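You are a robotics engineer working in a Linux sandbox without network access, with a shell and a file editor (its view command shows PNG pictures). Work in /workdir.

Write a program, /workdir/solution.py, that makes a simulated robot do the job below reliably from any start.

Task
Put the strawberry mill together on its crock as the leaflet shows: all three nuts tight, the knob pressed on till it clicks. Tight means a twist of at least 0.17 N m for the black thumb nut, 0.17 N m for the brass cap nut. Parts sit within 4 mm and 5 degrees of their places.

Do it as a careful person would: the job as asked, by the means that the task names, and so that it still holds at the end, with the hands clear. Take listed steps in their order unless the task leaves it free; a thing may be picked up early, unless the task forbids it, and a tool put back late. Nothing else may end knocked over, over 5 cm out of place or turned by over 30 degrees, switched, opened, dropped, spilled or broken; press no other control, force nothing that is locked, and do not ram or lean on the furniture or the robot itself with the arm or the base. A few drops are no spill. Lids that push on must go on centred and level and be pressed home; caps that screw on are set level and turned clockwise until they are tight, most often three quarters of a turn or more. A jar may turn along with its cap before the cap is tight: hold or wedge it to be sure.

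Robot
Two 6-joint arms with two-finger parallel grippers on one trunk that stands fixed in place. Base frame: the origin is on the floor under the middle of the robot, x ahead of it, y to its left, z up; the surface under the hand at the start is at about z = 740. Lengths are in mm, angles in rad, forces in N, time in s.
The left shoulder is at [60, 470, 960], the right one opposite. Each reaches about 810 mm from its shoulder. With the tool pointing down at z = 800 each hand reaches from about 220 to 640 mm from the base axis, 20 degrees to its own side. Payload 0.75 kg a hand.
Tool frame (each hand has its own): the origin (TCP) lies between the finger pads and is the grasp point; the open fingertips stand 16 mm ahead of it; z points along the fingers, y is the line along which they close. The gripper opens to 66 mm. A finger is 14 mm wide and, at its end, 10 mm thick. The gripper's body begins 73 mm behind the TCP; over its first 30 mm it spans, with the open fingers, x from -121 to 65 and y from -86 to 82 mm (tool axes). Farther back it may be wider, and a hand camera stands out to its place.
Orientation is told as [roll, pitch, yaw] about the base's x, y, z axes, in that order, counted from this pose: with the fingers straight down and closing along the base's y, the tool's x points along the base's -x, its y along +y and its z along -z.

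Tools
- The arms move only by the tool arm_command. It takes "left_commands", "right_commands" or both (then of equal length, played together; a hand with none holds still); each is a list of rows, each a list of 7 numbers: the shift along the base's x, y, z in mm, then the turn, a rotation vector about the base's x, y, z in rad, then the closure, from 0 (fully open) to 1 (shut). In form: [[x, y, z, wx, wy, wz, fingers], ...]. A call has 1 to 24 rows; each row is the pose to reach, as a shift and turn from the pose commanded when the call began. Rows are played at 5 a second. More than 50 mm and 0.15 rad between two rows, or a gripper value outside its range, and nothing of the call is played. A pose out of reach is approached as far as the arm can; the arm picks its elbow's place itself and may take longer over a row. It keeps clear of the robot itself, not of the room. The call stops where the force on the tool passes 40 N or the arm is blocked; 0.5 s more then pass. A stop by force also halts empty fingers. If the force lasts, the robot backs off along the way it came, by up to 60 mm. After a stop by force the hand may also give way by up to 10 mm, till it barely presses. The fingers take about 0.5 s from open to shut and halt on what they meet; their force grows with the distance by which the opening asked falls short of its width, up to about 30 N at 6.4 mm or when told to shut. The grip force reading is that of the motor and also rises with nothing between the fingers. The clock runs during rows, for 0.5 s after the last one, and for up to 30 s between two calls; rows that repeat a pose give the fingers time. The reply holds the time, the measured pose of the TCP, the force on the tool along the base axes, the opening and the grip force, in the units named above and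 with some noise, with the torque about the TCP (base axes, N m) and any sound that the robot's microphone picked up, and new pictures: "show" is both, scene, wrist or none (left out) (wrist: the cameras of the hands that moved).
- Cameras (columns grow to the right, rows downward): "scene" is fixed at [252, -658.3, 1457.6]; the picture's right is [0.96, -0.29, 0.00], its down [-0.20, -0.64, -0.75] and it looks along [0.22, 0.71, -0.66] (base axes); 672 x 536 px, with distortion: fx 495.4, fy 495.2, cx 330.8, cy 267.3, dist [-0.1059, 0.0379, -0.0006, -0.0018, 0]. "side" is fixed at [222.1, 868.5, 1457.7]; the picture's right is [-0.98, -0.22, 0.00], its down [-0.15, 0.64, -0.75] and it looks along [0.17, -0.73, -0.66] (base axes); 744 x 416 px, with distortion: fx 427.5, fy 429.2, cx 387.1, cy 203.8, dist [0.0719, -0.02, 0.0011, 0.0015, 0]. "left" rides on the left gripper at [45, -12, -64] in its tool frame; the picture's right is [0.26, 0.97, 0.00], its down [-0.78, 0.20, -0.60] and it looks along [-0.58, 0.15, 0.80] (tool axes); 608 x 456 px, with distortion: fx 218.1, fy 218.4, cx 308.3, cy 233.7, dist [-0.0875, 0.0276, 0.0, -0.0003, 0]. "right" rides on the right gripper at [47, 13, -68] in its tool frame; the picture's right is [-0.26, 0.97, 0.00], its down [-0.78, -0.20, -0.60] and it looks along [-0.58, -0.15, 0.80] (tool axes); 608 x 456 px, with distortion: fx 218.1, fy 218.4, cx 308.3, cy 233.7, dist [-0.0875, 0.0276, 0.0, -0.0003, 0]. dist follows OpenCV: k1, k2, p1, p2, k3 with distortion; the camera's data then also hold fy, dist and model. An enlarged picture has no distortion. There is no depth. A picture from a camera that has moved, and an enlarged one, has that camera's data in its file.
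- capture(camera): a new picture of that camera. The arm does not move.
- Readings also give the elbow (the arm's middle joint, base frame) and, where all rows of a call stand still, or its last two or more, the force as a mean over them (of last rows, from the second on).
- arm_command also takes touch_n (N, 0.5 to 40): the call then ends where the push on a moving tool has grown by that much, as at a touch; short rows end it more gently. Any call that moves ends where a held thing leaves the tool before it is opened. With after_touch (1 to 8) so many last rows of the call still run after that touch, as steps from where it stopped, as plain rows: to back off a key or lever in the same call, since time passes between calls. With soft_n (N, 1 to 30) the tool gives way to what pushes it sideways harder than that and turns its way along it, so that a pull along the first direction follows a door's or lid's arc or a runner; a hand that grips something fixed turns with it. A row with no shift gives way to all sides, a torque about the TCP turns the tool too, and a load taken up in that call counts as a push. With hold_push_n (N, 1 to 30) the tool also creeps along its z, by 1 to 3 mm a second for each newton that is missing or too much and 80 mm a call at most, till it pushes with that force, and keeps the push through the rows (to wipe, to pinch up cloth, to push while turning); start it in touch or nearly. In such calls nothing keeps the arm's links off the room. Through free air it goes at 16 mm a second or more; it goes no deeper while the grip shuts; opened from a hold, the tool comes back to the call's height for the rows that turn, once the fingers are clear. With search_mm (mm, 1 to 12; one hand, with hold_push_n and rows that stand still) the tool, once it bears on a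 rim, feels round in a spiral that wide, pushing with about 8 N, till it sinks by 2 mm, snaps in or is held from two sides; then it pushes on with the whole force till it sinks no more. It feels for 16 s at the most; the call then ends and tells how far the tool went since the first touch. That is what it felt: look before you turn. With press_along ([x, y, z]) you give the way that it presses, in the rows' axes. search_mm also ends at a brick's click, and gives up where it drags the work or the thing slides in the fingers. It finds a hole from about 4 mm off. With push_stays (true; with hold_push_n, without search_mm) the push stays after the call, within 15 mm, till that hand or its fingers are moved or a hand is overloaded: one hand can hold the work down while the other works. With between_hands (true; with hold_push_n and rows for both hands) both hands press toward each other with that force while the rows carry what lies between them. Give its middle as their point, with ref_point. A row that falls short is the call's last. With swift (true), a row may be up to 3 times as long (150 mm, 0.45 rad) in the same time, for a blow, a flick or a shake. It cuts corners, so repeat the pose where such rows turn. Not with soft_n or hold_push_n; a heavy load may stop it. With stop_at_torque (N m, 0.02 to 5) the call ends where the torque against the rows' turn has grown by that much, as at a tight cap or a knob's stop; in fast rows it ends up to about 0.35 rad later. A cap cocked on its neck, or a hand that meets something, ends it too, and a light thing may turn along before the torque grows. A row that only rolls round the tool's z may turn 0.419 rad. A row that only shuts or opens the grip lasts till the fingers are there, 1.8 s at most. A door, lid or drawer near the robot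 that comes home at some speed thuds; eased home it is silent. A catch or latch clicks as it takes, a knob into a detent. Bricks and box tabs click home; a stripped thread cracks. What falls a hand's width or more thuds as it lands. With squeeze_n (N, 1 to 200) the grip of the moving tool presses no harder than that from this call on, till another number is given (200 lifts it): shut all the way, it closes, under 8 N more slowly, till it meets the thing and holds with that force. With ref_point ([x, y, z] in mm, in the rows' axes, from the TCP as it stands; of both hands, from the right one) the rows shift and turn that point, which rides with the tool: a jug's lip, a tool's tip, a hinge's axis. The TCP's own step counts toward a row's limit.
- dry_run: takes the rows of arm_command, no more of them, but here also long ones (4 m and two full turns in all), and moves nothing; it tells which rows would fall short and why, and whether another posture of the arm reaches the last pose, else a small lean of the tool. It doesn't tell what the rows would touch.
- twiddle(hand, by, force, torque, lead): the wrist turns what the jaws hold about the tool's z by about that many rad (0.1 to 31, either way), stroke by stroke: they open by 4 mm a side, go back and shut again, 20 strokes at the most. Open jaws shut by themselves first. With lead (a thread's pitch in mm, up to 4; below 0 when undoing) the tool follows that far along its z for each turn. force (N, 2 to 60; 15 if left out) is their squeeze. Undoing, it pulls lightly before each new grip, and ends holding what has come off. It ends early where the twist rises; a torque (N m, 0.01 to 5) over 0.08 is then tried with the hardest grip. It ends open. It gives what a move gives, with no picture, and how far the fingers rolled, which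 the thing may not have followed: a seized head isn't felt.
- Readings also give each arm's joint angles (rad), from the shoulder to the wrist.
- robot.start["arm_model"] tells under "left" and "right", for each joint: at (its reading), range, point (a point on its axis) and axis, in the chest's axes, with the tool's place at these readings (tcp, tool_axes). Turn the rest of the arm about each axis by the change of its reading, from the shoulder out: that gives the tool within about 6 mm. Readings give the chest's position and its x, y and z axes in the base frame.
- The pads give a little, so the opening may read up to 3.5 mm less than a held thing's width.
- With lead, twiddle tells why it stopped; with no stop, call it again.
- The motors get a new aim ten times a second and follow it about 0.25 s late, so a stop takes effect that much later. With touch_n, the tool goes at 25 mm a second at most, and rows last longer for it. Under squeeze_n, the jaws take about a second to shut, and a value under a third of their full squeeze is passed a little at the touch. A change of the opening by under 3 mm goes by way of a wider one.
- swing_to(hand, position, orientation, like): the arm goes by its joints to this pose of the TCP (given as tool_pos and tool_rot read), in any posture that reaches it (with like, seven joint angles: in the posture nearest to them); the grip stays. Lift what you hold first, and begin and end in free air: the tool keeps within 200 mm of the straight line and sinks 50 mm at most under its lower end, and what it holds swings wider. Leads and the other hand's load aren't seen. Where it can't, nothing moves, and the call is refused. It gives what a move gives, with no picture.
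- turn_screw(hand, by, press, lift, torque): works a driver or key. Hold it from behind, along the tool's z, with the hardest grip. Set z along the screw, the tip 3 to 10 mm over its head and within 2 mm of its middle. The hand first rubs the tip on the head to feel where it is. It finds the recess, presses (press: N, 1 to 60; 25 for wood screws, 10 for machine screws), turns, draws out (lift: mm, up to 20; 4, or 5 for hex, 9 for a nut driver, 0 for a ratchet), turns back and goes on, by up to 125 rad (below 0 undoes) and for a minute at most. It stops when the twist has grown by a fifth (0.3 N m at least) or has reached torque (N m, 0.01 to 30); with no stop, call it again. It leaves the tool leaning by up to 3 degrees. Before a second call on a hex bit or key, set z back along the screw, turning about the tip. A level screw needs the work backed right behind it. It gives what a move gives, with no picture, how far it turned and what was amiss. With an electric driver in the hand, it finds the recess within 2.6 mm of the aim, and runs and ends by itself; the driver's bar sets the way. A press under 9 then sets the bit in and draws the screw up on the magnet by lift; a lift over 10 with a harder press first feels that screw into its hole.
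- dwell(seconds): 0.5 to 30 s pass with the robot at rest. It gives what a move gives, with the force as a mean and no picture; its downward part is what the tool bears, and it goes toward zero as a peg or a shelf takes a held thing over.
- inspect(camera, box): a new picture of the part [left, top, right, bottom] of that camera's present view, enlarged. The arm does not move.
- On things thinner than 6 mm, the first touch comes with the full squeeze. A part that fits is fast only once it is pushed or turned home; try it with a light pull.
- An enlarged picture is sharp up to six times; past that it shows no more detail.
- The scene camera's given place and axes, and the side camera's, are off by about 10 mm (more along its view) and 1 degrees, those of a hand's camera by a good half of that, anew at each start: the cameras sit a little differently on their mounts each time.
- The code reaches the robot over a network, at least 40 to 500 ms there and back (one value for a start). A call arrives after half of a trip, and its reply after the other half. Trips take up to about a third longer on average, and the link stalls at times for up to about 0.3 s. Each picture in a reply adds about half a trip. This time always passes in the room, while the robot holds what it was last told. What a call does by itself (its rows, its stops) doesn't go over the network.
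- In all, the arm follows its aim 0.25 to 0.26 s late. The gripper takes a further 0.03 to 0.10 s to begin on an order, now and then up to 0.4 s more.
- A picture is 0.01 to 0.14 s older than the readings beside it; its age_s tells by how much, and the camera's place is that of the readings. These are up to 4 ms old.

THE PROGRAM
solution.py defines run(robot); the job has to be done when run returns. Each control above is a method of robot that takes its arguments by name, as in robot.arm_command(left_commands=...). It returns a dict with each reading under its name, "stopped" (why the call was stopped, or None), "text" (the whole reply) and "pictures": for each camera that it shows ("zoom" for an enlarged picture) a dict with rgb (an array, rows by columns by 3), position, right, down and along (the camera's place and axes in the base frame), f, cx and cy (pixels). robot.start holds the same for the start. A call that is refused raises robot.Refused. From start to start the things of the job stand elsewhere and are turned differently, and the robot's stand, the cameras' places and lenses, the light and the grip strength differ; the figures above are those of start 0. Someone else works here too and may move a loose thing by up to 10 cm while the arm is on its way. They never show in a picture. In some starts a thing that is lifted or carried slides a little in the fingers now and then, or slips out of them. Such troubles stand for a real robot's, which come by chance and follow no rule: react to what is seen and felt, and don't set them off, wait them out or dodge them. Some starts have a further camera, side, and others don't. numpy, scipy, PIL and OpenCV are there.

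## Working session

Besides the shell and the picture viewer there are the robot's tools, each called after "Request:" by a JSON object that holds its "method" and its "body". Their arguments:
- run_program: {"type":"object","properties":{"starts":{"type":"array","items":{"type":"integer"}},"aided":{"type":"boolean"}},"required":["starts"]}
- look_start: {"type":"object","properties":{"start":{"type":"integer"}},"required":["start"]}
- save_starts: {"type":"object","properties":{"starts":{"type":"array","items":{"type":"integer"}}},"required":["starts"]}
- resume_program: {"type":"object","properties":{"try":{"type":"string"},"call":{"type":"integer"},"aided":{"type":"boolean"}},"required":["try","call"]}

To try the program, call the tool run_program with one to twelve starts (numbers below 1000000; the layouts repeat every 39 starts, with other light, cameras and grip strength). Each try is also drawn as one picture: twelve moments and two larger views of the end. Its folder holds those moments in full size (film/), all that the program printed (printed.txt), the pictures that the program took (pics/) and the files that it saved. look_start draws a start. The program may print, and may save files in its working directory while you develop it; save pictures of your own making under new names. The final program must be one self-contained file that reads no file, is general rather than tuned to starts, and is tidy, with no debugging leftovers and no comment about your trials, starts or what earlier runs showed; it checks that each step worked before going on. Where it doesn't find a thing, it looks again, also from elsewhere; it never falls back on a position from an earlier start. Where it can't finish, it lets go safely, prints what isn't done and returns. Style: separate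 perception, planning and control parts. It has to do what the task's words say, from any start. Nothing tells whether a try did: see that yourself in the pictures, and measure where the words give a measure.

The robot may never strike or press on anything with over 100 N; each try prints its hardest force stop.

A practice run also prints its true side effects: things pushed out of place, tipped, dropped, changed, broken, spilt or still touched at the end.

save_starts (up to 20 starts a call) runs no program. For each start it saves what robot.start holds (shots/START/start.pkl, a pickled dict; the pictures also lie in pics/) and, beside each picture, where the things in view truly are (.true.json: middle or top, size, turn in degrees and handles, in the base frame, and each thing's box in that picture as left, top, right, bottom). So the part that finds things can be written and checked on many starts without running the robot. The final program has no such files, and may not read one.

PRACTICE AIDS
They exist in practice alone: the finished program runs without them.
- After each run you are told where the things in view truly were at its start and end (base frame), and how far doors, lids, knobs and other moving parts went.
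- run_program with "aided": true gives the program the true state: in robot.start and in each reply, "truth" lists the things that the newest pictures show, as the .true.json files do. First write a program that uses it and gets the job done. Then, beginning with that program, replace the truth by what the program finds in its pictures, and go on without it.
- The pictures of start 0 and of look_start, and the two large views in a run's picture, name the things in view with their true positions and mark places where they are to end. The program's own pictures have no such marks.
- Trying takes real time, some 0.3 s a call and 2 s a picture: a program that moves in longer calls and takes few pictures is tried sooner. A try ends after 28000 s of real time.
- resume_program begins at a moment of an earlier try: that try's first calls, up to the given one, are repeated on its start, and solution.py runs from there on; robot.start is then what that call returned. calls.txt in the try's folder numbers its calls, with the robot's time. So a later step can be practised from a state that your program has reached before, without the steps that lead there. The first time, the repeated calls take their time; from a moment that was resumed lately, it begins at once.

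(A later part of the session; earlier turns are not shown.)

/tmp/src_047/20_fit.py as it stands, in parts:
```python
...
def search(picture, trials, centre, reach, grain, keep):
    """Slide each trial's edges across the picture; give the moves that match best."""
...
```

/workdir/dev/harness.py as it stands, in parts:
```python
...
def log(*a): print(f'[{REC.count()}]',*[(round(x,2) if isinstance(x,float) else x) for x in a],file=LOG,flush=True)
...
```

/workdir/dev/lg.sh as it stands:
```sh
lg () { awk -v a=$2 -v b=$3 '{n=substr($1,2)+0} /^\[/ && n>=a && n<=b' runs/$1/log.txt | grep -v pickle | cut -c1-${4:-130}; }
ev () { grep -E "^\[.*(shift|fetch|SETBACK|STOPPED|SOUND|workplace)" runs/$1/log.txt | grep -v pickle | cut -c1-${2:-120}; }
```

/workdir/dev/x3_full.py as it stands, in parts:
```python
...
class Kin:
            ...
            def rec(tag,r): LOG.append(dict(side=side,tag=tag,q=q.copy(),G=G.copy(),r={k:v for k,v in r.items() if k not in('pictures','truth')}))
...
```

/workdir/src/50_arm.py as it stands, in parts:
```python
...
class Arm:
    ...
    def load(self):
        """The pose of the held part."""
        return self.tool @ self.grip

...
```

```bash
cd /workdir; source dev/lg.sh; cat dev/tr1.py; python dev/tr1.py 049_start85 nut | tail -40
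```

```text
import pickle,sys,numpy as np
run=sys.argv[1]; R=pickle.load(open(f'/workdir/runs/{run}/rec.pkl','rb')); last={}
for i,(n,k,r) in enumerate(R):
    for t in r.get('truth',[]):
        if any(w in t['name'] for w in sys.argv[2:]):
            v=np.r_[t['centre'],t.get('yaw',0)]
            if t['name'] not in last or np.abs(v-last[t['name']]).max()>2: print(i,t['name'],v,t.get('tilt'))
            last[t['name']]=v
1229 black thumb nut [516. -68. 862. 151.] 0
1230 black thumb nut [344. -65. 862. 127.] 0
1230 black thumb nut [516. -68. 862. 151.] 0
1231 black thumb nut [344. -65. 862. 127.] 0
1231 black thumb nut [516. -68. 862. 151.] 0
1232 black thumb nut [344. -65. 862. 127.] 0
1232 black thumb nut [516. -68. 862. 151.] 0
1233 black thumb nut [344. -65. 862. 127.] 0
1233 black thumb nut [516. -68. 862. 151.] 0
1234 black thumb nut [344. -65. 862. 127.] 0
1234 black thumb nut [516. -68. 862. 151.] 0
1235 black thumb nut [344. -65. 862. 126.] 0
1235 black thumb nut [516. -68. 862. 151.] 0
1236 black thumb nut [345. -65. 862. 127.] 0
1236 black thumb nut [517. -68. 862. 151.] 0
1237 black thumb nut [348. -65. 862. 127.] 0
1237 black thumb nut [520. -68. 862. 151.] 0
1237 brass cap nut [432. -67. 874. -36.] 2
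1238 black thumb nut [348. -65. 862. 127.] 0
1238 black thumb nut [520. -68. 862. 151.] 0
1239 black thumb nut [348. -65. 862. 127.] 0
1239 black thumb nut [520. -68. 862. 151.] 0
1240 black thumb nut [348. -65. 862. 127.] 0
1240 black thumb nut [520. -68. 862. 151.] 0
1241 black thumb nut [348. -65. 862. 127.] 0
1241 black thumb nut [520. -68. 862. 151.] 0
1242 black thumb nut [348. -65. 862. 127.] 0
1242 black thumb nut [520. -68. 862. 151.] 0
1243 black thumb nut [348. -65. 862. 127.] 0
1243 black thumb nut [520. -68. 862. 151.] 0
1244 black thumb nut [348. -65. 862. 127.] 0
1244 black thumb nut [520. -68. 862. 151.] 0
1245 black thumb nut [348. -65. 862. 127.] 0
1245 black thumb nut [520. -68. 862. 151.] 0
1246 black thumb nut [348. -65. 862. 127.] 0
1246 black thumb nut [520. -68. 862. 151.] 0
1247 black thumb nut [348. -65. 862. 127.] 0
1247 black thumb nut [520. -68. 862. 151.] 0
1248 black thumb nut [348. -65. 862. 127.] 0
1248 black thumb nut [520. -68. 862. 151.] 0
```

```bash
cd /workdir; source dev/lg.sh; lg 049_start85 560 591 170; lg 049_start85 720 760 170; cat dev/m.py; python - <<'E'
import pickle,numpy as np
R=pickle.load(open('/workdir/runs/049_start85/rec.pkl','rb'))
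for i in list(range(583,617))+list(range(641,651))+list(range(682,689)):
    n,k,r=R[i]
    T=r.get('truth',[])
    s=' | '.join(f"{t['name'].split()[-1]} {t['centre']} {t.get('yaw')} {t.get('tilt')}" for t in T if ('thumb' in t['name'] or 'bar' in t['name']) )
    print(i,n,r.get('left_tool_pos'),s)
E
```

```text
[561] locate nut 0.7 269 [-0.3 -0.4  0.  -0.2  0.1  0. ] 0.11
[561] grip 23.2 [ 8.73 -0.29 21.88] [-0.6 -0.2]
[563] down 0.0 [-0.5 -1.2 -0.2 -0.4  0.   0. ] [-4. -8.  3.]
[564] down 0.0 [ 1.5  1.4 -1.6  0.1 -0.3  0. ] [-5. -8.  8.]
[565] down 1.5 [ 1.7  1.6 -1.6  0.3 -0.3 -0.1] [1. 4. 6.]
[568] fetch second nut left 0.47 0.0 47 47
[573] locate nut 0.75 267 [-0.7  1.2 -1.8  0.6  0.3  0. ] 0.1
[574] at 14 [ 0.   0.5 -0.3  0.1 -0.   0.2]
[575] locate nut 0.67 269 [-0.2  0.2  0.   0.6  0.3  0. ] 0.14
[578] at 0 [ 0.7 -0.2 -0.1 -0.7  0.3  0. ]
[579] shut 23.3 25
[581] locate nut 0.65 262 [ 0.8 -1.3  0.4  0.3 -0.1  0. ] 0.1
[581] grip 23.3 [-0.38 -0.28 22.06] [ 0.1 -0.7]
[585] locate nut 0.6 272 [ 0.4 -0.1 -0.3  0.  -0.   0. ] 0.1
[585] grip 23.3 [-0.43 -0.3  22.08] [0.2 0.1]
[585] vantage 0.45 [0. 0. 0.]
[587] locate hopper+bar 0.51 400 [ 0.2 -0.5 -0.5  0.7  0.5 -0.6] 0.29
[588] hover [ 2.  -0.4 45.   0.  -0.4 -0.2]
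[590] locate stud 0.69 183 [ 0.2  0.2 -0.3  0.1  0.   0. ] 0.04
[721] locate nut 0.57 283 [-0.7 -0.4  0.8  0.6  0.3  0. ] 0.15
[721] grip 23.6 [-0.16 -0.1  21.98] [ 0.2 -0.6]
[723] locate nut 0.63 276 [ 0.  -0.3  0.3 -0.1  0.3  0. ] 0.11
[723] grip 23.6 [-0.12 -0.18 21.93] [ 1. -2.]
[723] vantage 0.41 [0. 0. 0.]
[725] locate hopper+bar 0.39 400 [-0.1  0.5 -0.2 -0.5 -0.4 -5.7] 0.31
[726] hover [-0.8 -1.3 45.6  0.1 -0.  -0.5]
[728] locate stud 0.66 183 [-0.1 -3.1  0.3  0.   0.  -0. ] 0.05
[731] locate stud 0.67 183 [ 0.5 -3.5 -1.5 -0.1 -0.   0. ] 0.04
[731] sighted [ 0.43 -3.5  -1.37]
[732] locate nut 0.62 276 [ 0.  -0.1  0.   0.  -0.1 -0. ] 0.04
[732] grip 23.6 [-0.05 -0.17 21.89] [ 0.7 -1. ]
[740] hover [-0.4  0.   9.1  0.1  0.2 -0.1]
[741] locate nut 0.53 274 [ 0.6 -0.   0.4 -0.3 -0.8 -0. ] 0.07
[741] grip 23.1 [-0.39 -0.28 21.87] [-0.6  0.2]
[749] hover [-0.2 -0.3 10.1  0.1  0.  -0. ]
[750] down 0.0 [ 0.4  0.4  7.6  0.2 -0.2 -0.1] [ 4. -3.  7.]
[751] down 0.0 [ 0.8  0.1  7.6  0.1 -0.3 -0.1] [ 5. -4.  9.]
[752] down 3 [ 0.8 -0.   7.3 -0.3 -0.1  0.2] [ 3. -1. 10.]
[752] lowered second nut 7.34
[754] first turn 7.34 5.48 [ 0.9  0.5  5.5 -0.2  0.1 40.5]
[759] locate nut 0.67 288 [-1.9 -0.2  0.6  0.3 -0.2 -0. ] 0.09
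[759] nut at [-0.6 -3.2  4.7] [([349.0, 185.0, 862.0], 127.0, 0, [855.0, 869.0]), ([521.0, 183.0, 867.0], -123.0, 0, [860.0, 874.0])]
#!/usr/bin/env python
# m.py run [first call] [last call] [cols] [scale]: montage of the fit overlays
import sys,glob,cv2,numpy as np,re
run=glob.glob('/workdir/runs/'+sys.argv[1]+'*')[0]; a=sys.argv[2:]+[None]*4
lo,hi,cols,sc=int(a[0] or 0),int(a[1] or 9999),int(a[2] or 4),float(a[3] or .75)
ims=[cv2.resize(cv2.imread(f),None,fx=sc,fy=sc,interpolation=cv2.INTER_AREA) for f in sorted(glob.glob(run+'/fit*.jpg')) if lo<=int(re.search(r'fit(\d+)',f)[1])<=hi]
h=int(456*sc);w=int(608*sc);cols=min(cols,len(ims))
W=np.zeros((h*((len(ims)+cols-1)//cols),w*cols,3),np.uint8)
for k,i in enumerate(ims):
    f=min(1,h/i.shape[0],w/i.shape[1]); i=cv2.resize(i,(int(i.shape[1]*f),int(i.shape[0]*f)),interpolation=cv2.INTER_AREA)
    W[(k//cols)*h:(k//cols)*h+i.shape[0],(k%cols)*w:(k%cols)*w+i.shape[1]]=i
cv2.imwrite('/workdir/view/a.png',W); print(len(ims),W.shape)
583 arm_command [519.1, 188.0, 981.4] bar [434.0, 169.0, 852.0] -167.0 0 | nut [351.0, 151.0, 862.0] 140.0 0 | nut [518.0, 190.0, 968.0] 143.0 1
584 arm_command [519.5, 188.4, 920.3] bar [434.0, 169.0, 852.0] -167.0 0 | nut [351.0, 151.0, 862.0] 140.0 0 | nut [518.0, 190.0, 907.0] 144.0 1
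585 inspect None bar [434.0, 169.0, 852.0] -167.0 0 | nut [351.0, 151.0, 862.0] 140.0 0 | nut [518.0, 190.0, 907.0] 144.0 1
586 arm_command [519.1, 189.0, 921.8] bar [434.0, 169.0, 852.0] -167.0 0 | nut [351.0, 151.0, 862.0] 140.0 0 | nut [517.0, 190.0, 908.0] 144.0 1
587 inspect None bar [434.0, 169.0, 852.0] -167.0 0 | nut [351.0, 151.0, 862.0] 140.0 0 | nut [517.0, 190.0, 909.0] 144.0 1
588 arm_command [522.6, 186.4, 919.5] bar [434.0, 169.0, 852.0] -167.0 0 | nut [351.0, 151.0, 862.0] 140.0 0 | nut [521.0, 188.0, 906.0] 144.0 0
589 arm_command [523.0, 186.1, 918.3] bar [434.0, 169.0, 852.0] -167.0 0 | nut [351.0, 151.0, 862.0] 140.0 0 | nut [521.0, 188.0, 905.0] 142.0 0
590 inspect None bar [434.0, 169.0, 852.0] -167.0 0 | nut [351.0, 151.0, 862.0] 140.0 0 | nut [521.0, 188.0, 905.0] 142.0 0
591 arm_command [523.5, 186.4, 918.1] bar [434.0, 169.0, 852.0] -167.0 0 | nut [351.0, 151.0, 862.0] 140.0 0 | nut [522.0, 189.0, 904.0] -45.0 1
592 arm_command [522.8, 186.2, 918.0] bar [434.0, 169.0, 852.0] -167.0 0 | nut [351.0, 151.0, 862.0] 140.0 0 | nut [521.0, 189.0, 904.0] -41.0 1
593 inspect None bar [434.0, 169.0, 852.0] -167.0 0 | nut [351.0, 151.0, 862.0] 140.0 0 | nut [521.0, 189.0, 904.0] -41.0 1
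594 inspect None bar [434.0, 169.0, 852.0] -167.0 0 | nut [351.0, 151.0, 862.0] 140.0 0 | nut [521.0, 189.0, 905.0] -41.0 1
595 arm_command [522.4, 184.8, 892.4] bar [434.0, 169.0, 852.0] -167.0 0 | nut [351.0, 151.0, 862.0] 140.0 0 | nut [521.0, 186.0, 879.0] -41.0 1
596 arm_command [520.7, 187.2, 881.1] bar [434.0, 169.0, 852.0] -167.0 0 | nut [351.0, 151.0, 862.0] 140.0 0 | nut [518.0, 189.0, 868.0] -40.0 0
597 arm_command [520.4, 187.3, 881.0] bar [434.0, 169.0, 852.0] -167.0 0 | nut [351.0, 151.0, 862.0] 140.0 0 | nut [518.0, 189.0, 868.0] -40.0 0
598 arm_command [519.6, 187.7, 882.3] bar [433.0, 170.0, 852.0] -167.0 0 | nut [350.0, 151.0, 862.0] 140.0 0 | nut [518.0, 190.0, 869.0] -39.0 0
599 arm_command [521.7, 186.4, 887.3] bar [433.0, 170.0, 852.0] -167.0 0 | nut [350.0, 151.0, 862.0] 140.0 0 | nut [520.0, 188.0, 874.0] -39.0 0
600 inspect None bar [433.0, 170.0, 852.0] -167.0 0 | nut [350.0, 151.0, 862.0] 140.0 0 | nut [520.0, 188.0, 874.0] -39.0 1
601 arm_command [520.8, 187.3, 883.7] bar [433.0, 170.0, 852.0] -167.0 0 | nut [350.0, 151.0, 862.0] 140.0 0 | nut [519.0, 189.0, 871.0] -39.0 0
602 arm_command [522.1, 186.9, 885.0] bar [433.0, 170.0, 852.0] -167.0 0 | nut [350.0, 151.0, 862.0] 140.0 0 | nut [520.0, 189.0, 872.0] -39.0 0
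603 arm_command [521.3, 187.4, 885.1] bar [433.0, 170.0, 852.0] -167.0 0 | nut [350.0, 151.0, 862.0] 140.0 0 | nut [519.0, 189.0, 872.0] -39.0 1
604 arm_command [520.7, 186.8, 885.0] bar [433.0, 170.0, 852.0] -167.0 0 | nut [350.0, 151.0, 862.0] 140.0 0 | nut [518.0, 188.0, 872.0] -39.0 1
605 arm_command [521.0, 186.6, 885.0] bar [433.0, 170.0, 852.0] -167.0 0 | nut [350.0, 151.0, 862.0] 140.0 0 | nut [519.0, 188.0, 872.0] -39.0 1
606 arm_command [522.1, 186.0, 882.7] bar [433.0, 170.0, 852.0] -167.0 0 | nut [350.0, 151.0, 862.0] 140.0 0 | nut [520.0, 188.0, 870.0] -39.0 0
607 arm_command [522.2, 186.1, 882.6] bar [433.0, 170.0, 852.0] -167.0 0 | nut [350.0, 151.0, 862.0] 140.0 0 | nut [520.0, 188.0, 870.0] -39.0 0
608 arm_command [522.3, 186.1, 882.7] bar [433.0, 170.0, 852.0] -167.0 0 | nut [350.0, 151.0, 862.0] 140.0 0 | nut [520.0, 188.0, 870.0] -39.0 0
609 arm_command [517.3, 183.3, 881.5] bar [435.0, 176.0, 852.0] -173.0 0 | nut [350.0, 166.0, 863.0] 134.0 0 | nut [516.0, 184.0, 870.0] 155.0 7
610 arm_command [524.7, 191.8, 878.3] bar [436.0, 181.0, 852.0] -179.0 0 | nut [350.0, 180.0, 862.0] 128.0 0 | nut [522.0, 193.0, 866.0] 10.0 9
611 arm_command [524.3, 191.7, 878.4] bar [436.0, 181.0, 852.0] -179.0 0 | nut [350.0, 180.0, 862.0] 128.0 0 | nut [522.0, 193.0, 866.0] 10.0 9
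612 arm_command [525.2, 191.4, 878.3] bar [436.0, 181.0, 852.0] -179.0 0 | nut [350.0, 180.0, 862.0] 128.0 0 | nut [519.0, 205.0, 860.0] 2.0 70
613 arm_command [525.3, 194.5, 876.2] bar [436.0, 181.0, 852.0] -179.0 0 | nut [350.0, 180.0, 862.0] 128.0 0 | nut [518.0, 208.0, 858.0] 0.0 87
614 arm_command [524.3, 194.5, 884.2] bar [436.0, 181.0, 852.0] -179.0 0 | nut [350.0, 180.0, 862.0] 128.0 0 | nut [587.0, 340.0, 751.0] -178.0 0
615 inspect None bar [436.0, 181.0, 852.0] -179.0 0 | nut [350.0, 180.0, 862.0] 128.0 0 | nut [587.0, 340.0, 751.0] -178.0 0
616 inspect None bar [436.0, 181.0, 852.0] -179.0 0 | nut [350.0, 180.0, 862.0] 128.0 0 | nut [587.0, 340.0, 751.0] -178.0 0
641 inspect None bar [436.0, 181.0, 852.0] -179.0 0 | nut [350.0, 180.0, 862.0] 128.0 0 | nut [519.0, 188.0, 907.0] 131.0 0
642 arm_command [520.7, 185.4, 920.5] bar [436.0, 181.0, 852.0] -179.0 0 | nut [350.0, 180.0, 862.0] 128.0 0 | nut [518.0, 188.0, 907.0] 131.0 1
643 inspect None bar [436.0, 181.0, 852.0] -179.0 0 | nut [350.0, 180.0, 862.0] 128.0 0 | nut [518.0, 188.0, 907.0] 131.0 1
644 arm_command [522.4, 194.1, 918.3] bar [436.0, 181.0, 852.0] -179.0 0 | nut [350.0, 180.0, 862.0] 128.0 0 | nut [520.0, 197.0, 905.0] 131.0 1
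645 arm_command [523.3, 196.1, 919.1] bar [436.0, 181.0, 852.0] -179.0 0 | nut [350.0, 180.0, 862.0] 128.0 0 | nut [521.0, 199.0, 906.0] 131.0 1
646 arm_command [523.7, 195.9, 919.2] bar [436.0, 181.0, 852.0] -179.0 0 | nut [350.0, 180.0, 862.0] 128.0 0 | nut [522.0, 199.0, 906.0] 130.0 1
647 inspect None bar [436.0, 181.0, 852.0] -179.0 0 | nut [350.0, 180.0, 862.0] 128.0 0 | nut [522.0, 199.0, 906.0] 130.0 1
648 arm_command [523.0, 196.4, 919.4] bar [436.0, 181.0, 852.0] -179.0 0 | nut [350.0, 180.0, 862.0] 128.0 0 | nut [522.0, 199.0, 906.0] -59.0 6
649 arm_command [524.3, 195.2, 919.3] bar [436.0, 181.0, 852.0] -179.0 0 | nut [350.0, 180.0, 862.0] 128.0 0 | nut [523.0, 198.0, 906.0] -54.0 6
650 inspect None bar [436.0, 181.0, 852.0] -179.0 0 | nut [350.0, 180.0, 862.0] 128.0 0 | nut [522.0, 198.0, 906.0] -53.0 6
682 inspect None bar [436.0, 181.0, 852.0] -179.0 0 | nut [350.0, 180.0, 862.0] 128.0 0 | nut [518.0, 201.0, 902.0] -114.0 1
683 arm_command [523.5, 189.3, 921.1] bar [436.0, 181.0, 852.0] -179.0 0 | nut [350.0, 180.0, 862.0] 128.0 0 | nut [521.0, 191.0, 907.0] -114.0 1
684 arm_command [524.1, 188.6, 921.3] bar [436.0, 181.0, 852.0] -179.0 0 | nut [350.0, 180.0, 862.0] 128.0 0 | nut [522.0, 191.0, 908.0] -128.0 1
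685 inspect None bar [436.0, 181.0, 852.0] -179.0 0 | nut [350.0, 180.0, 862.0] 128.0 0 | nut [522.0, 191.0, 908.0] -128.0 1
686 arm_command [524.2, 188.9, 921.6] bar [436.0, 181.0, 852.0] -179.0 0 | nut [350.0, 180.0, 862.0] 128.0 0 | nut [523.0, 190.0, 908.0] 44.0 1
687 arm_command [523.9, 188.4, 921.5] bar [436.0, 181.0, 852.0] -179.0 0 | nut [350.0, 180.0, 862.0] 128.0 0 | nut [522.0, 190.0, 908.0] 49.0 1
688 inspect None bar [436.0, 181.0, 852.0] -179.0 0 | nut [350.0, 180.0, 862.0] 128.0 0 | nut [522.0, 190.0, 908.0] 49.0 1
```

```bash
cd /workdir; python - <<'E'
import pickle,numpy as np
R=pickle.load(open('/workdir/runs/049_start85/rec.pkl','rb'))
for i in list(range(588,595))+list(range(605,615))+list(range(643,652))+list(range(683,689))+list(range(726,732))+[752,753,754]:
    n,k,r=R[i]
    if n!='arm_command': continue
    print(i,len(k.get('left_commands',[])),r.get('left_tool_pos'),r.get('left_tool_rot'),r['left_joint angles'],r['left_contact_force'],r['left_ft_torque'],r['stopped'])
print([ (t['name'],t['centre'],t.get('yaw')) for t in R[0][2]['truth']])
for i in range(len(R)):
    for t in R[i][2].get('truth',[]):
        if 'leaflet' in t['name']: L=t
print(L)
print(R[609][2]['right_tool_pos'])
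E
```

```text
588 2 [522.6, 186.4, 919.5] [0.138, 0.068, -0.878] [0.606, 0.752, 0.0, 0.892, -0.15, 1.529, -0.271] [-12.2, 9.2, -1.5] [-0.09, -0.02, -0.12] None
589 2 [523.0, 186.1, 918.3] [0.134, 0.075, -0.904] [0.606, 0.757, 0.0, 0.883, -0.152, 1.534, -0.297] [-4.2, 3.3, 0.7] [0.04, 0.1, 0.11] None
591 24 [523.5, 186.4, 918.1] [-0.128, -0.094, 2.104] [0.606, 0.759, 0.0, 0.883, -0.155, 1.532, 2.71] [1.2, 0.4, 0.2] [0.0, 0.01, -0.06] None
592 3 [522.8, 186.2, 918.0] [-0.131, -0.085, 2.184] [0.606, 0.759, 0.0, 0.883, -0.152, 1.536, 2.791] [-9.9, 7.3, -2.1] [-0.11, -0.02, -0.14] None
605 1 [521.0, 186.6, 885.0] [-0.096, -0.091, 2.171] [0.597, 0.784, 0.0, 0.946, -0.122, 1.461, 2.779] [-6.3, 4.3, -0.2] [-0.06, 0.01, 0.06] None
606 2 [522.1, 186.0, 882.7] [-0.099, -0.084, 2.168] [0.597, 0.784, 0.0, 0.955, -0.124, 1.445, 2.779] [5.2, -4.1, 4.7] [-0.07, 0.15, 0.01] None
607 1 [522.2, 186.1, 882.6] [-0.099, -0.082, 2.168] [0.597, 0.784, 0.0, 0.955, -0.124, 1.443, 2.779] [6.6, -4.8, 6.2] [-0.02, 0.2, 0.01] None
608 2 [522.3, 186.1, 882.7] [-0.101, -0.082, 2.168] [0.597, 0.782, 0.0, 0.955, -0.124, 1.443, 2.779] [-6.3, 4.4, 8.3] [-0.17, -0.07, 0.04] None
609 24 [517.3, 183.3, 881.5] [0.103, 0.07, -0.862] [0.604, 0.775, 0.0, 0.974, -0.119, 1.436, -0.244] [-2.9, 0.9, 11.9] [-0.06, 0.12, 0.16] None
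610 22 [524.7, 191.8, 878.3] [-0.127, -0.002, 2.885] [0.583, 0.785, 0.0, 0.965, -0.12, 1.433, -2.796] [-5.5, 4.0, 4.3] [-0.22, -0.21, 0.08] None
611 3 [524.3, 191.7, 878.4] [-0.126, -0.003, 2.882] [0.583, 0.785, 0.0, 0.965, -0.12, 1.435, -2.8] [-6.1, 4.1, 0.5] [-0.11, -0.06, 0.02] None
612 1 [525.2, 191.4, 878.3] [-0.12, 0.0, 2.883] [0.581, 0.785, 0.0, 0.965, -0.115, 1.429, -2.8] [3.1, -2.1, 0.7] [0.02, 0.11, 0.09] None
613 2 [525.3, 194.5, 876.2] [-0.129, 0.016, 2.88] [0.581, 0.768, 0.0, 1.004, -0.131, 1.396, -2.796] [14.6, -9.4, -1.2] [0.02, 0.14, -0.05] None
614 21 [524.3, 194.5, 884.2] [-0.12, -0.068, 2.182] [0.586, 0.75, 0.0, 1.011, -0.14, 1.4, 2.787] [-2.6, 1.4, -0.5] [0.08, 0.04, -0.16] None
644 3 [522.4, 194.1, 918.3] [0.171, 0.075, -0.892] [0.607, 0.724, 0.0, 0.948, -0.187, 1.494, -0.276] [14.1, -11.6, 1.1] [0.01, 0.12, 0.13] None
645 2 [523.3, 196.1, 919.1] [0.183, 0.08, -0.892] [0.607, 0.724, 0.0, 0.948, -0.199, 1.497, -0.276] [-6.0, 4.4, -2.0] [-0.08, -0.02, -0.03] None
646 2 [523.7, 195.9, 919.2] [0.182, 0.082, -0.913] [0.607, 0.724, 0.0, 0.948, -0.199, 1.494, -0.297] [-0.5, 0.7, -0.3] [-0.06, 0.03, 0.08] None
648 24 [523.0, 196.4, 919.4] [-0.168, -0.11, 2.089] [0.606, 0.724, 0.0, 0.946, -0.199, 1.497, 2.702] [-7.1, 5.2, -3.5] [-0.08, -0.04, -0.11] None
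649 3 [524.3, 195.2, 919.3] [-0.176, -0.087, 2.171] [0.606, 0.724, 0.0, 0.948, -0.197, 1.491, 2.787] [2.9, -2.5, 0.3] [-0.03, -0.02, -0.11] None
651 1 [523.6, 196.0, 919.7] [-0.176, -0.092, 2.179] [0.607, 0.724, 0.0, 0.946, -0.197, 1.496, 2.793] [-0.2, 0.4, -1.0] [-0.05, 0.03, -0.02] None
683 2 [523.5, 189.3, 921.1] [0.148, 0.044, -0.646] [0.6, 0.756, 0.0, 0.878, -0.152, 1.545, -0.044] [-13.7, 9.7, -2.4] [-0.11, -0.03, -0.11] None
684 6 [524.1, 188.6, 921.3] [0.132, 0.078, -0.89] [0.6, 0.761, 0.0, 0.869, -0.15, 1.55, -0.29] [-10.3, 7.4, -1.2] [-0.03, -0.14, 0.06] None
686 24 [524.2, 188.9, 921.6] [-0.122, -0.101, 2.115] [0.6, 0.763, 0.0, 0.862, -0.154, 1.557, 2.714] [-7.8, 5.6, -0.9] [-0.07, 0.05, -0.07] None
687 3 [523.9, 188.4, 921.5] [-0.127, -0.091, 2.197] [0.6, 0.764, 0.0, 0.862, -0.15, 1.557, 2.798] [-9.8, 7.1, -2.2] [-0.07, -0.04, -0.17] None
726 3 [523.7, 182.7, 921.7] [0.101, 0.115, -1.223] [0.609, 0.773, 0.0, 0.845, -0.15, 1.56, -0.618] [-13.3, 10.0, -1.4] [0.11, 0.06, 0.0] None
727 7 [524.6, 181.9, 922.1] [0.135, 0.075, -0.913] [0.609, 0.775, 0.0, 0.841, -0.15, 1.559, -0.305] [-9.3, 8.1, -2.4] [-0.02, 0.07, -0.1] None
729 24 [524.1, 181.0, 921.5] [-0.117, -0.096, 2.103] [0.611, 0.782, 0.0, 0.827, -0.145, 1.569, 2.71] [-7.7, 5.4, -1.0] [-0.02, -0.06, -0.1] None
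730 3 [524.1, 181.5, 921.9] [-0.126, -0.089, 2.189] [0.611, 0.784, 0.0, 0.824, -0.148, 1.574, 2.794] [-14.8, 10.0, -1.7] [-0.03, -0.05, -0.11] None
752 1 [525.6, 179.9, 881.5] [-0.112, -0.079, 2.171] [0.606, 0.806, 0.0, 0.915, -0.133, 1.454, 2.789] [2.7, -1.4, 10.1] [-0.09, -0.15, 0.05] None
753 24 [523.5, 182.5, 880.3] [0.121, 0.066, -0.861] [0.604, 0.794, 0.0, 0.942, -0.134, 1.442, -0.243] [-2.7, 3.7, 9.2] [0.03, -0.22, 0.14] None
754 22 [525.9, 180.8, 879.4] [-0.128, 0.009, 2.869] [0.6, 0.806, 0.0, 0.922, -0.126, 1.447, -2.796] [5.4, -2.9, 8.9] [0.07, 0.19, 0.2] None
[('stoneware crock', [472.0, 14.0, 795.0], 94.0), ('mill hopper', [660.0, 385.0, 775.0], 10.0), ('sieve disc', [472.0, 438.0, 754.0], 93.0), ('mill paddle', [406.0, 203.0, 773.0], 114.0), ('red bridge bar', [555.0, -205.0, 759.0], 0.0), ('mill crank', [640.0, 36.0, 753.0], 135.0), ('black thumb nut', [565.0, -293.0, 751.0], 118.0), ('black thumb nut', [585.0, -9.0, 747.0], 146.0), ('brass cap nut', [367.0, -217.0, 748.0], 120.0), ('red crank knob', [413.0, -417.0, 757.0], -19.0), ('yellow crank tray', [555.0, -255.0, 748.0], -90.0)]
{'name': 'mill leaflet', 'centre': [855.0, 41.0, 873.0], 'size': [420.0, 193.0, 265.0], 'yaw': -89.0, 'tilt': 0, 'foot_top_z': [740.0, 1005.0]}
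[315.8, -491.7, 1017.4]
```

```bash
cd /workdir; python - <<'E'
import glob,re,numpy as np
S={}; F=[]
for f in sorted(glob.glob('runs/04[5-9]*/log.txt')):
    L=open(f).read().split('\n')
    for i,l in enumerate(L):
        m=re.match(r'\[\d+\] locate (hopper\+bar|hopper|crock) ([\d.]+) (\d+)',l)
        if m: S.setdefault(m[1],[]).append(float(m[2]))
        m=re.match(r'\[(\d+)\] first turn ([-\d.]+) ([-\d.]+) \[(.*)\]',l)
        if m:
            e=np.array(m[4].split(),float); nm=re.search(r'lowered (.*) [-\d.]+',L[i-1] if 'lowered' in L[i-1] else L[i-2])[1]
            d=[x for x in L[i-4:i] if 'down' in x][-1]; e0=np.array(re.findall(r'\[(.*?)\]',d)[1].split(),float)
            nx=next((x for x in L[i+1:i+8] if 'nut at' in x or 'SETBACK' in x or 'hover' in x),'')
            F.append((np.hypot(*e[:2]),np.hypot(*(e[:2]-e0[:2])),np.hypot(*e0[:2]),f.split('/')[1],m[1],nm,float(m[2]),float(m[3]),nx[:50]))
for k,v in S.items(): print(k,len(v),np.percentile(v,[1,5,10,25,50,75,95]))
print(len(F)); 
for x in sorted(F,reverse=True)[:25]: print(*[round(a,1) if isinstance(a,float) else a for a in x])
print('by height')
for x in sorted(F,key=lambda x:-x[6])[:15]: print(*[round(a,1) if isinstance(a,float) else a for a in x])
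print(np.percentile([x[6] for x in F if x[5]!='cap'],[5,25,50,75,95]),np.percentile([x[6] for x in F if x[5]=='cap'],[5,25,50,75,95]))
print(np.percentile([x[6]-x[7] for x in F if x[5]!='cap'],[0,2,5,25,50,75,95,98,100]),np.percentile([x[6]-x[7] for x in F if x[5]=='cap'],[0,2,5,25,50,75,95,98,100]))
E
```

```text
crock 579 [0.0978 0.439  0.46   0.51   0.57   0.62   0.67  ]
hopper 1118 [0.05   0.1985 0.41   0.47   0.56   0.68   0.79  ]
hopper+bar 638 [0.35 0.38 0.4  0.43 0.47 0.51 0.58]
134
6.0 5.8 1.5 049_start85 610 second nut 8.4 4.1 [616] SETBACK second nut the second nut is not whe
3.4 2.5 2.8 047_start59 380 nut 7.9 5.9 [385] nut at [2.1 0.7 5.2] [([494.0, -173.0, 868.0
3.3 3.3 0.7 048_start49 860 cap 11.8 7.9 [868] SETBACK cap the cap is not where it was 
3.0 2.5 0.8 047_start56 369 nut 6.4 5.5 [374] nut at [ 1.5 -0.4  6.6] [([485.0, 180.0, 867
2.8 3.7 0.9 045_start27 486 second nut 8.5 6.2 [491] nut at [ 1.9 -1.1  6. ] [([253.0, -76.0, 868
2.7 4.0 1.3 049_start85 401 nut 8.7 6.3 [406] nut at [-0.7  0.4  3.4] [([350.0, 150.0, 868
2.7 2.8 1.2 049_start88 474 nut 5.5 4.3 [479] nut at [-0.5  1.4  5.4] [([477.0, -202.0, 86
2.7 3.6 0.9 048_start80 508 nut 7.7 5.1 [513] nut at [-2.6  0.5  5. ] [([426.0, 148.0, 867
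2.5 1.9 0.9 048_start82 520 second nut 5.3 3.6 [525] nut at [-0.9 -1.2  5.5] [([317.0, 263.0, 867
2.2 3.0 1.1 049_start81 370 nut 5.0 3.7 [375] nut at [-0.4 -0.8  5.4] [([421.0, -114.0, 86
2.2 2.8 1.5 047_start45 849 cap 7.0 4.7 [856] nut at [0.5 2.6 4.3] [([373.0, -136.0, 879.0
2.2 2.3 1.1 049_start88 634 second nut 5.5 4.5 [639] nut at [0.8 1.4 5.3] [([566.0, -135.0, 862.0
2.1 2.2 1.2 047_start61 543 second nut 5.1 3.1 [548] nut at [-0.3 -0.4  1.1] [([290.0, 257.0, 867
2.1 3.3 1.5 049_start91 918 cap 7.4 4.8 [925] nut at [-1.  -1.1  4. ] [([322.0, 159.0, 879
2.1 2.0 0.7 045_start22 555 second nut 9.6 7.8 [560] nut at [-0.2  0.   5.1] [([291.0, 253.0, 867
2.0 1.3 1.5 049_start65 732 cap 5.2 2.9 [739] nut at [-1.2 -1.1  4.4] [([373.0, 153.0, 879
1.9 1.0 1.0 048_start63 486 nut 6.1 5.2 [491] nut at [0.1 0.4 5.6] [([515.0, -180.0, 867.0
1.9 1.7 0.2 045_start44 774 cap 5.8 4.9 [781] nut at [1.5 1.  4.5] [([360.0, 204.0, 879.0]
1.9 2.0 0.4 049_start83 822 cap 6.0 4.7 [829] nut at [2.1 0.9 4.8] [([357.0, 203.0, 879.0]
1.8 1.6 0.2 045_start40 1107 cap 6.0 4.4 [1114] nut at [-0.7  0.2  4.6] [([380.0, -94.0, 87
1.7 2.4 0.6 045_start40 630 nut 7.0 4.8 [635] nut at [-0.2 -1.5  5.7] [([462.0, -127.0, 86
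1.7 3.2 1.6 045_start44 538 second nut 7.5 4.5 [543] nut at [0.1 0.8 4.9] [([304.0, 267.0, 867.0]
1.6 2.1 0.7 049_start49 730 second nut 5.2 3.7 [735] nut at [1.2 0.3 5. ] [([566.0, -135.0, 862.0
1.6 3.4 1.8 048_start49 536 nut 8.1 5.8 [541] nut at [-0.3 -0.9  8. ] [([476.0, -204.0, 86
1.6 2.3 1.7 049_start86 765 cap 9.6 7.0 [772] nut at [ 0.2 -3.5  4.8] [([432.0, -169.0, 87
by height
3.3 3.3 0.7 048_start49 860 cap 11.8 7.9 [868] SETBACK cap the cap is not where it was 
1.4 2.4 1.3 045_start39 412 nut 10.5 7.8 [417] nut at [-1.5  1.   5.7] [([503.0, 216.0, 867
1.1 1.4 0.4 045_start48 423 nut 9.9 6.9 [428] nut at [-1.2  1.1  4.7] [([459.0, 167.0, 867
0.9 1.2 0.6 047_start61 795 cap 9.7 8.6 [802] nut at [-0.9 -1.3  4.2] [([331.0, 184.0, 879
1.6 2.3 1.7 049_start86 765 cap 9.6 7.0 [772] nut at [ 0.2 -3.5  4.8] [([432.0, -169.0, 87
2.1 2.0 0.7 045_start22 555 second nut 9.6 7.8 [560] nut at [-0.2  0.   5.1] [([291.0, 253.0, 867
0.8 2.2 1.8 045_start60 581 second nut 9.5 6.4 [586] nut at [-1.7 -0.5  6.8] [([245.0, 86.0, 862.
0.5 0.7 0.9 048_start62 381 nut 9.4 8.1 [386] nut at [1.8 0.1 6.1] [([487.0, 217.0, 867.0]
0.9 1.9 2.1 045_start39 774 cap 9.3 6.9 [781] nut at [ 0.4 -0.8  3.8] [([417.0, 192.0, 879
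2.7 4.0 1.3 049_start85 401 nut 8.7 6.3 [406] nut at [-0.7  0.4  3.4] [([350.0, 150.0, 868
1.3 1.1 1.1 049_start86 397 nut 8.6 5.6 [402] nut at [ 0.5 -1.5  5.1] [([512.0, -192.0, 86
2.8 3.7 0.9 045_start27 486 second nut 8.5 6.2 [491] nut at [ 1.9 -1.1  6. ] [([253.0, -76.0, 868
6.0 5.8 1.5 049_start85 610 second nut 8.4 4.1 [616] SETBACK second nut the second nut is not whe
0.9 3.3 2.9 047_start56 731 cap 8.2 5.6 [738] nut at [ 0.8 -1.7  4.5] [([401.0, 158.0, 879
0.7 1.8 2.0 045_start27 320 nut 8.2 5.8 [325] nut at [ 1.6 -0.4  3.7] [([416.0, -125.0, 86
[5.09   5.6275 6.145  7.295  9.1105] [4.9275 5.26   5.71   6.5575 9.5795]
[0.76   0.79   0.87   1.0625 1.45   2.32   3.124  3.393  4.29  ] [0.49   0.6104 0.69   0.9975 1.28   1.7175 2.6095 2.7922 3.85  ]
```

```bash
cd /workdir; cat src/20_fit.py | sed -n 130,352p; cat dev/off.py; ls dev
```

```text
    return float(np.sqrt(np.diag(spread) @ (1, 1, 1, 0, 0, STUD_X ** 2)))


EDGE_HALF = 0.035


def agreement(change, cues):
    """1 where a change of colour goes the cue's way, 0 where it goes against it."""
    return np.clip(0.6 + np.sum(change * cues, -1) / 0.06, 0, 1) + 0.3 * ~np.any(cues, axis=-1)


def edges_across(picture, pixels, normals, cues, reach, blur, most=6):
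    """Edges met along each normal: their offsets in pixels and their clearness from 0 to 1."""
    step = max(0.5, blur / 2)
    count = int(reach / step) + 3
    offsets = np.arange(-count, count + 1) * step
    line = pixels[:, None] + offsets[None, :, None] * normals[:, None]
    aside = np.c_[normals[:, 1], -normals[:, 0]][:, None] * 1.6 * blur
    left, middle, right = (picture.sample(picture.tones(blur), line + k * aside) for k in (-1, 0, 1))
    change = np.gradient((left + middle + right) / 3, step, axis=1) * blur * 2.5
    slope = np.linalg.norm(change, axis=2)
    askew = np.linalg.norm(right - left, axis=2) / 3.2 * 2.5
    a, b, c = slope[:, :-2], slope[:, 1:-1], slope[:, 2:]
    strength = np.maximum(b - 1.5 * askew[:, 1:-1], 0)
    clearness = strength ** 2 / (strength ** 2 + EDGE_HALF ** 2) * (0.7 + 0.3 * strength / (strength + 0.2))
    clearness *= agreement(change[:, 1:-1], cue_vectors(cues)[:, None])
    clearness *= (b >= a) & (b > c) & picture.shows(line[:, 1:-1], 1)
    place = offsets[1:-1] + step * 0.5 * (a - c) / np.minimum(a - 2 * b + c, -1e-9) * (clearness > 0)
    best = np.argsort(-clearness, axis=1)[:, :most]
    return np.take_along_axis(place, best, 1), np.take_along_axis(clearness, best, 1)


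class EdgeEvidence:
    """The edges found in one picture near the predicted edges of some bodies."""

    def __init__(self, picture, bodies, blockers, centre, reach_mm, limit):
        edges = visible_edges(picture, bodies, blockers, limit)
        self.points, self.weights, self.count = edges[:, :3], edges[:, 6], len(edges)
        if self.count < 8:
            return
        depth = np.maximum((self.points - picture.eye) @ picture.frame[:3, 2], 20)
        self.scale = picture.focal[0] / depth
        reach = float(np.clip(reach_mm * np.median(self.scale), 3, 60))
        blur = 0.8 if reach < 9 else 1.3 if reach < 22 else 2.2
        pixels, normals = pixel_normals(picture, edges)
        self.offsets, self.clearness = edges_across(picture, pixels, normals, edges[:, 7], reach, blur)
        self.jacobian = edge_jacobian(picture, edges, centre)

    def pull(self, move, spread_mm):
        """For a trial move: each sample's miss in pixels, its support and its spread in pixels."""
        spread = np.maximum(spread_mm * self.scale, 0.7)
        miss = self.offsets - (self.jacobian @ move)[:, None]
        near = self.clearness * np.exp(-0.5 * (miss / spread[:, None]) ** 2)
        total = near.sum(1)
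        return (near * miss).sum(1) / (total + 1e-9), near.max(1), spread


class Fit:
    """The outcome of fitting: the move that was found and how well the edges agree."""

    def __init__(self, move, score, count, information, centre):
        self.move, self.score, self.count = move, score, count
        self.information, self.centre = information, centre


def refine(views, bodies, centre, prior, reach, finest=0.15, limit=400, start=None):
    """Move the bodies together till their edges lie on the pictures' edges.

    views holds (picture, blocking bodies); prior is the 6 x 6 information matrix
    of the move, a shift and a turn about centre.
    """
    total = np.zeros(6) if start is None else np.array(start, float)
    reaches = [reach]
    while reaches[-1] > 5 * finest:
        reaches.append(reaches[-1] / 2.2)
    score, count, information = 0.0, 0, prior
    for reach in reaches + reaches[-1:]:
        move = move_about(centre, total)
        moved = [b.moved(move) for b in bodies]
        evidence = [EdgeEvidence(p, moved, blockers, centre + total[:3], reach, limit) for p, blockers in views]
        evidence = [e for e in evidence if e.count >= 8]
        if not evidence:
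            return Fit(move, 0.0, 0, 0 * prior, centre)
        step = np.zeros(6)
        for spread in np.geomspace(reach / 2, max(reach / 4.5, finest), 7):
            information, push = prior.copy(), -prior @ (total + step)
            for e in evidence:
                miss, support, pixels = e.pull(step, spread)
                weight = e.weights * support / (support + 0.15) / pixels ** 2 * min(1.0, 80 / e.count)
                information += e.jacobian.T @ (e.jacobian * weight[:, None])
                push += e.jacobian.T @ (weight * miss)
            step += np.linalg.solve(information, push)
        total = np.r_[total[:3] + step[:3], turn_of(turn(step[3:]) @ turn(total[3:]))]
        count = sum(e.count for e in evidence)
        score = (sum(e.weights @ e.pull(step, 1.5 * finest)[1] for e in evidence)
                 / sum(e.weights.sum() for e in evidence))
    return Fit(move_about(centre, total), float(score), count, information - prior, centre + total[:3])


def loosely(shift, tilt, yaw=None, axis=UP):
    """Information matrix for a move of about this shift, tilt of the axis and turn about it."""
    along = np.outer(axis, axis)
    information = np.zeros((6, 6))
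    information[:3, :3] = np.diag(np.ones(3) / np.square(shift))
    information[3:, 3:] = (np.eye(3) - along) / tilt ** 2 + along / (yaw or tilt) ** 2
    return information


class EdgeMaps:
    """How well each pixel of a shrunk picture suits an edge of a given cue and direction."""

    def __init__(self, picture, shrink, span):
        tones = picture.tones(0.8)
        if shrink > 1:
            tones = cv2.resize(tones, None, fx=1 / shrink, fy=1 / shrink, interpolation=cv2.INTER_AREA)
        self.gx, self.gy = (cv2.Sobel(tones, cv2.CV_32F, *order) / 4 for order in ((1, 0), (0, 1)))
        xx, yy, xy = (self.gx * self.gx).sum(2), (self.gy * self.gy).sum(2), (self.gx * self.gy).sum(2)
        energy = np.hypot(xx - yy, 2 * xy)
        self.angle = 0.5 * np.arctan2(2 * xy, xx - yy)
        self.clearness = energy / (energy + (2.2 * EDGE_HALF) ** 2)
        self.span, self.made = span, {}

    def windows(self, cue, direction):
        """Indexed by row and column, the square of the map around that pixel."""
        key = (abs(cue), (direction + 8 * (cue < 0)) % (16 if cue else 8))
        if key not in self.made:
            angle = key[1] * np.pi / 8
            match = self.clearness * np.exp(-0.5 * (wrap(self.angle - angle, np.pi) / (14 * DEG)) ** 2)
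            match = match * agreement(self.gx * np.cos(angle) + self.gy * np.sin(angle), CUES[key[0]])
            wide = cv2.dilate(match.astype(np.float32), np.ones((3, 3), np.uint8))
            wide = cv2.GaussianBlur(wide, (0, 0), 1.0) - cv2.blur(wide, (21, 21)) * 0.5
            self.made[key] = np.lib.stride_tricks.sliding_window_view(
                np.pad(wide, (self.span, self.span + 2)), (2 * self.span + 1,) * 2)
        return self.made[key]


def spaced(limit, step, period=None):
    """Values from -limit to limit, or right round if that covers the period."""
    if period and 2 * limit >= period:
        count = int(np.ceil(period / step))
        return wrap(np.arange(count) * period / count, period)
    count = int(limit / step + 0.6)
    return np.arange(-count, count + 1) * step


class Doubt:
    """How far a thing may be from where it is expected: across and along the view, tilted and turned."""

    def __init__(self, shift, depth=3.0, tilt=0.4 * DEG, yaw=3 * DEG, pivot=None):
        self.shift, self.depth, self.tilt, self.yaw, self.pivot = shift, depth, tilt, yaw, pivot


def trial_moves(picture, bodies, blockers, centre, doubt, size, grain):
    """The turns and depths worth trying, each with the edges that would then be seen."""
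    axis, sight = bodies[0].frame[:3, 2], centre - picture.eye
    step = 2.5 * grain / size
    tilts = [(a, b, 0) for a, b in itertools.product(spaced(doubt.tilt, 2 * step), repeat=2)
             if np.hypot(a, b) < doubt.tilt + step]
    shown, edges = None, None
    for yaw in spaced(doubt.yaw, step, bodies[0].shape.period) if bodies[0].shape.period else [0]:
        if shown is None or abs(yaw - shown) > 12 * DEG:
            shown, move = yaw, move_about(centre, np.r_[0, 0, 0, axis * yaw])
            edges = visible_edges(picture, [b.moved(move) for b in bodies], blockers, 140)
        for tilt, depth in itertools.product(tilts, spaced(doubt.depth, step * norm(sight))):
            lean = move_about(centre, np.r_[unit(sight) * depth, bodies[0].frame[:3, :3] @ tilt])
            rest = lean @ move_about(centre, np.r_[0, 0, 0, axis * (yaw - shown)])
            if len(edges) >= 12:
                yield rest @ move, np.c_[carry(rest, edges[:, :3]), edges[:, 3:6] @ rest[:3, :3].T, edges[:, 6:]]


def search(picture, trials, centre, reach, grain, keep):
    """Slide each trial's edges across the picture; give the moves that match best."""
    shrink = max(1, int(grain * picture.pixels_per_mm(centre)))
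    span = int(np.ceil(reach * picture.pixels_per_mm(centre) / shrink))
    maps = EdgeMaps(picture, shrink, span)
    middle, found = picture.project(centre), []
    for move, edges in trials:
        pixels, normals = pixel_normals(picture, edges)
        directions = np.round(np.arctan2(normals[:, 1], normals[:, 0]) / (np.pi / 8)).astype(int)
        scores = np.zeros((2 * span + 1,) * 2, np.float32)
        for k in np.flatnonzero(picture.shows(pixels)):
            column, row = ((pixels[k] + 0.5) / shrink).astype(int)
            scores += np.float32(edges[k, 6]) * maps.windows(int(edges[k, 7]), directions[k])[row, column]
        scores /= edges[:, 6].sum()
        peaks = np.argwhere(scores == cv2.dilate(scores, np.ones((5, 5), np.uint8)))
        found += [(scores[v, u], u, v, move) for v, u in peaks[np.argsort(-scores[tuple(peaks.T)])[:2]]]
    moves = []
    for _, u, v, move in sorted(found, key=lambda f: -f[0])[:keep]:
        ray = picture.rays(middle + shrink * np.array([u - span, v - span]))[0]
        moves.append(turned_about(move, picture.eye, turn_between(centre - picture.eye, ray)))
    return moves


def locate(picture, bodies, blockers, doubt):
    """Find some bodies, as one rigid whole, near where they are expected."""
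    points = np.vstack([carry(b.frame, b.shape.edges[:, :3]) for b in bodies])
    shown = points[picture.shows(picture.project(points))]
    axis = bodies[0].frame[:3, 2]
    centre = bodies[0].middle if doubt.pivot is None else doubt.pivot
    if doubt.yaw < 10 * DEG and bodies[0].shape.period and len(shown):
        centre = shown.mean(0)
    best = Fit(np.eye(4), 0.0, 0, np.zeros((6, 6)), centre)
    if len(shown) < 12 or not picture.shows(picture.project(centre), -picture.width):
        return best
    size = np.sqrt(np.mean(np.sum((shown - centre) ** 2, 1))) * 1.2
    pixel = 1 / picture.pixels_per_mm(centre)
    grain = max(np.clip(size / 45, 0.4, 1.6), pixel, doubt.shift / 40, size * doubt.tilt / 14)
    prior = loosely(doubt.shift, doubt.tilt / 2, doubt.yaw / 2, axis)
    sight = unit(centre - picture.eye)
    prior[:3, :3] += np.outer(sight, sight) * ((2 / doubt.depth) ** 2 - doubt.shift ** -2.0)
    trials = trial_moves(picture, bodies, blockers, centre, doubt, size, grain)
    for move in search(picture, trials, centre, doubt.shift, grain, 8 if doubt.tilt > 10 * DEG else 4):
        start = np.r_[carry(move, centre) - centre, turn_of(move)]
        if doubt.yaw > 10 * DEG or doubt.tilt > 10 * DEG:
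            lead = move_about(centre, np.r_[0, 0, 0, start[3:] if doubt.tilt > 10 * DEG else axis * (start[3:] @ axis)])
            start = difference(lead, move, centre)
        else:
            lead = np.eye(4)
        fit = refine([(picture, blockers)], [b.moved(lead) for b in bodies], centre, prior,
                     2.5 * grain, max(0.12, 0.4 * pixel), start=start)
        fit.move = fit.move @ lead
        best = max(best, fit, key=lambda f: f.score)
    return best
# offline: load a checkpoint without a robot
import os,glob; os.makedirs('/tmp/off',exist_ok=True); os.chdir('/tmp/off')
exec(open('/workdir/dev/lib.py').read()); exec(open('/workdir/dev/harness.py').read())
def offline(run,tag,cls=None):
    run=os.path.basename(glob.glob(f'/workdir/runs/{run}*')[0])
    class R: start={}; Refused=RuntimeError
    return begin(R,cls or Assembly,(run,tag))
b1.py
b2.py
b3.py
b4.py
b5.py
b6.py
build.sh
c1.py
c2.py
cal.pkl
cal0.pkl
cal10.pkl
ce1.py
d0.py
d1.py
d2.py
d3.py
d4.py
e1.py
e10.py
e11.py
e12.py
e13.py
e14.py
e15.py
e16.py
e2.py
e3.py
e4.py
e5.py
e6.py
e7.py
e8.py
e9.py
f1.py
f2.py
f3.py
f4.py
f5.py
f6.py
fr1.py
fr2.py
fr3.py
fr4.py
fr5.py
fr6.py
fr7.py
fr8.py
g1.py
g2.py
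g3.py
g4.py
geo.py
h1.py
harness.py
help.py
hop.pkl
k1.py
k2.py
l2.py
l3.py
lay.py
lg.sh
lib.py
m.py
main.py
mont.py
mv.py
o1.py
off.py
ortho.py
p1.py
p2.py
p3.py
p4.py
p5.py
pc1.py
picks.py
plan.py
q.py
q2.py
q3.py
r1.py
rec.py
s1.py
s2.py
showlog.py
t1.py
t2.py
t3.py
t4.py
tb1.py
tb2.py
ti1.py
ti2.py
tr1.py
tr2.py
trays.py
truth.py
tw1.py
tw2.py
v.sh
worlds.py
x1.py
x2.py
x3_full.py
x4.py
x5.py
x6.py
x7.py
x8.py
xlib.py
```

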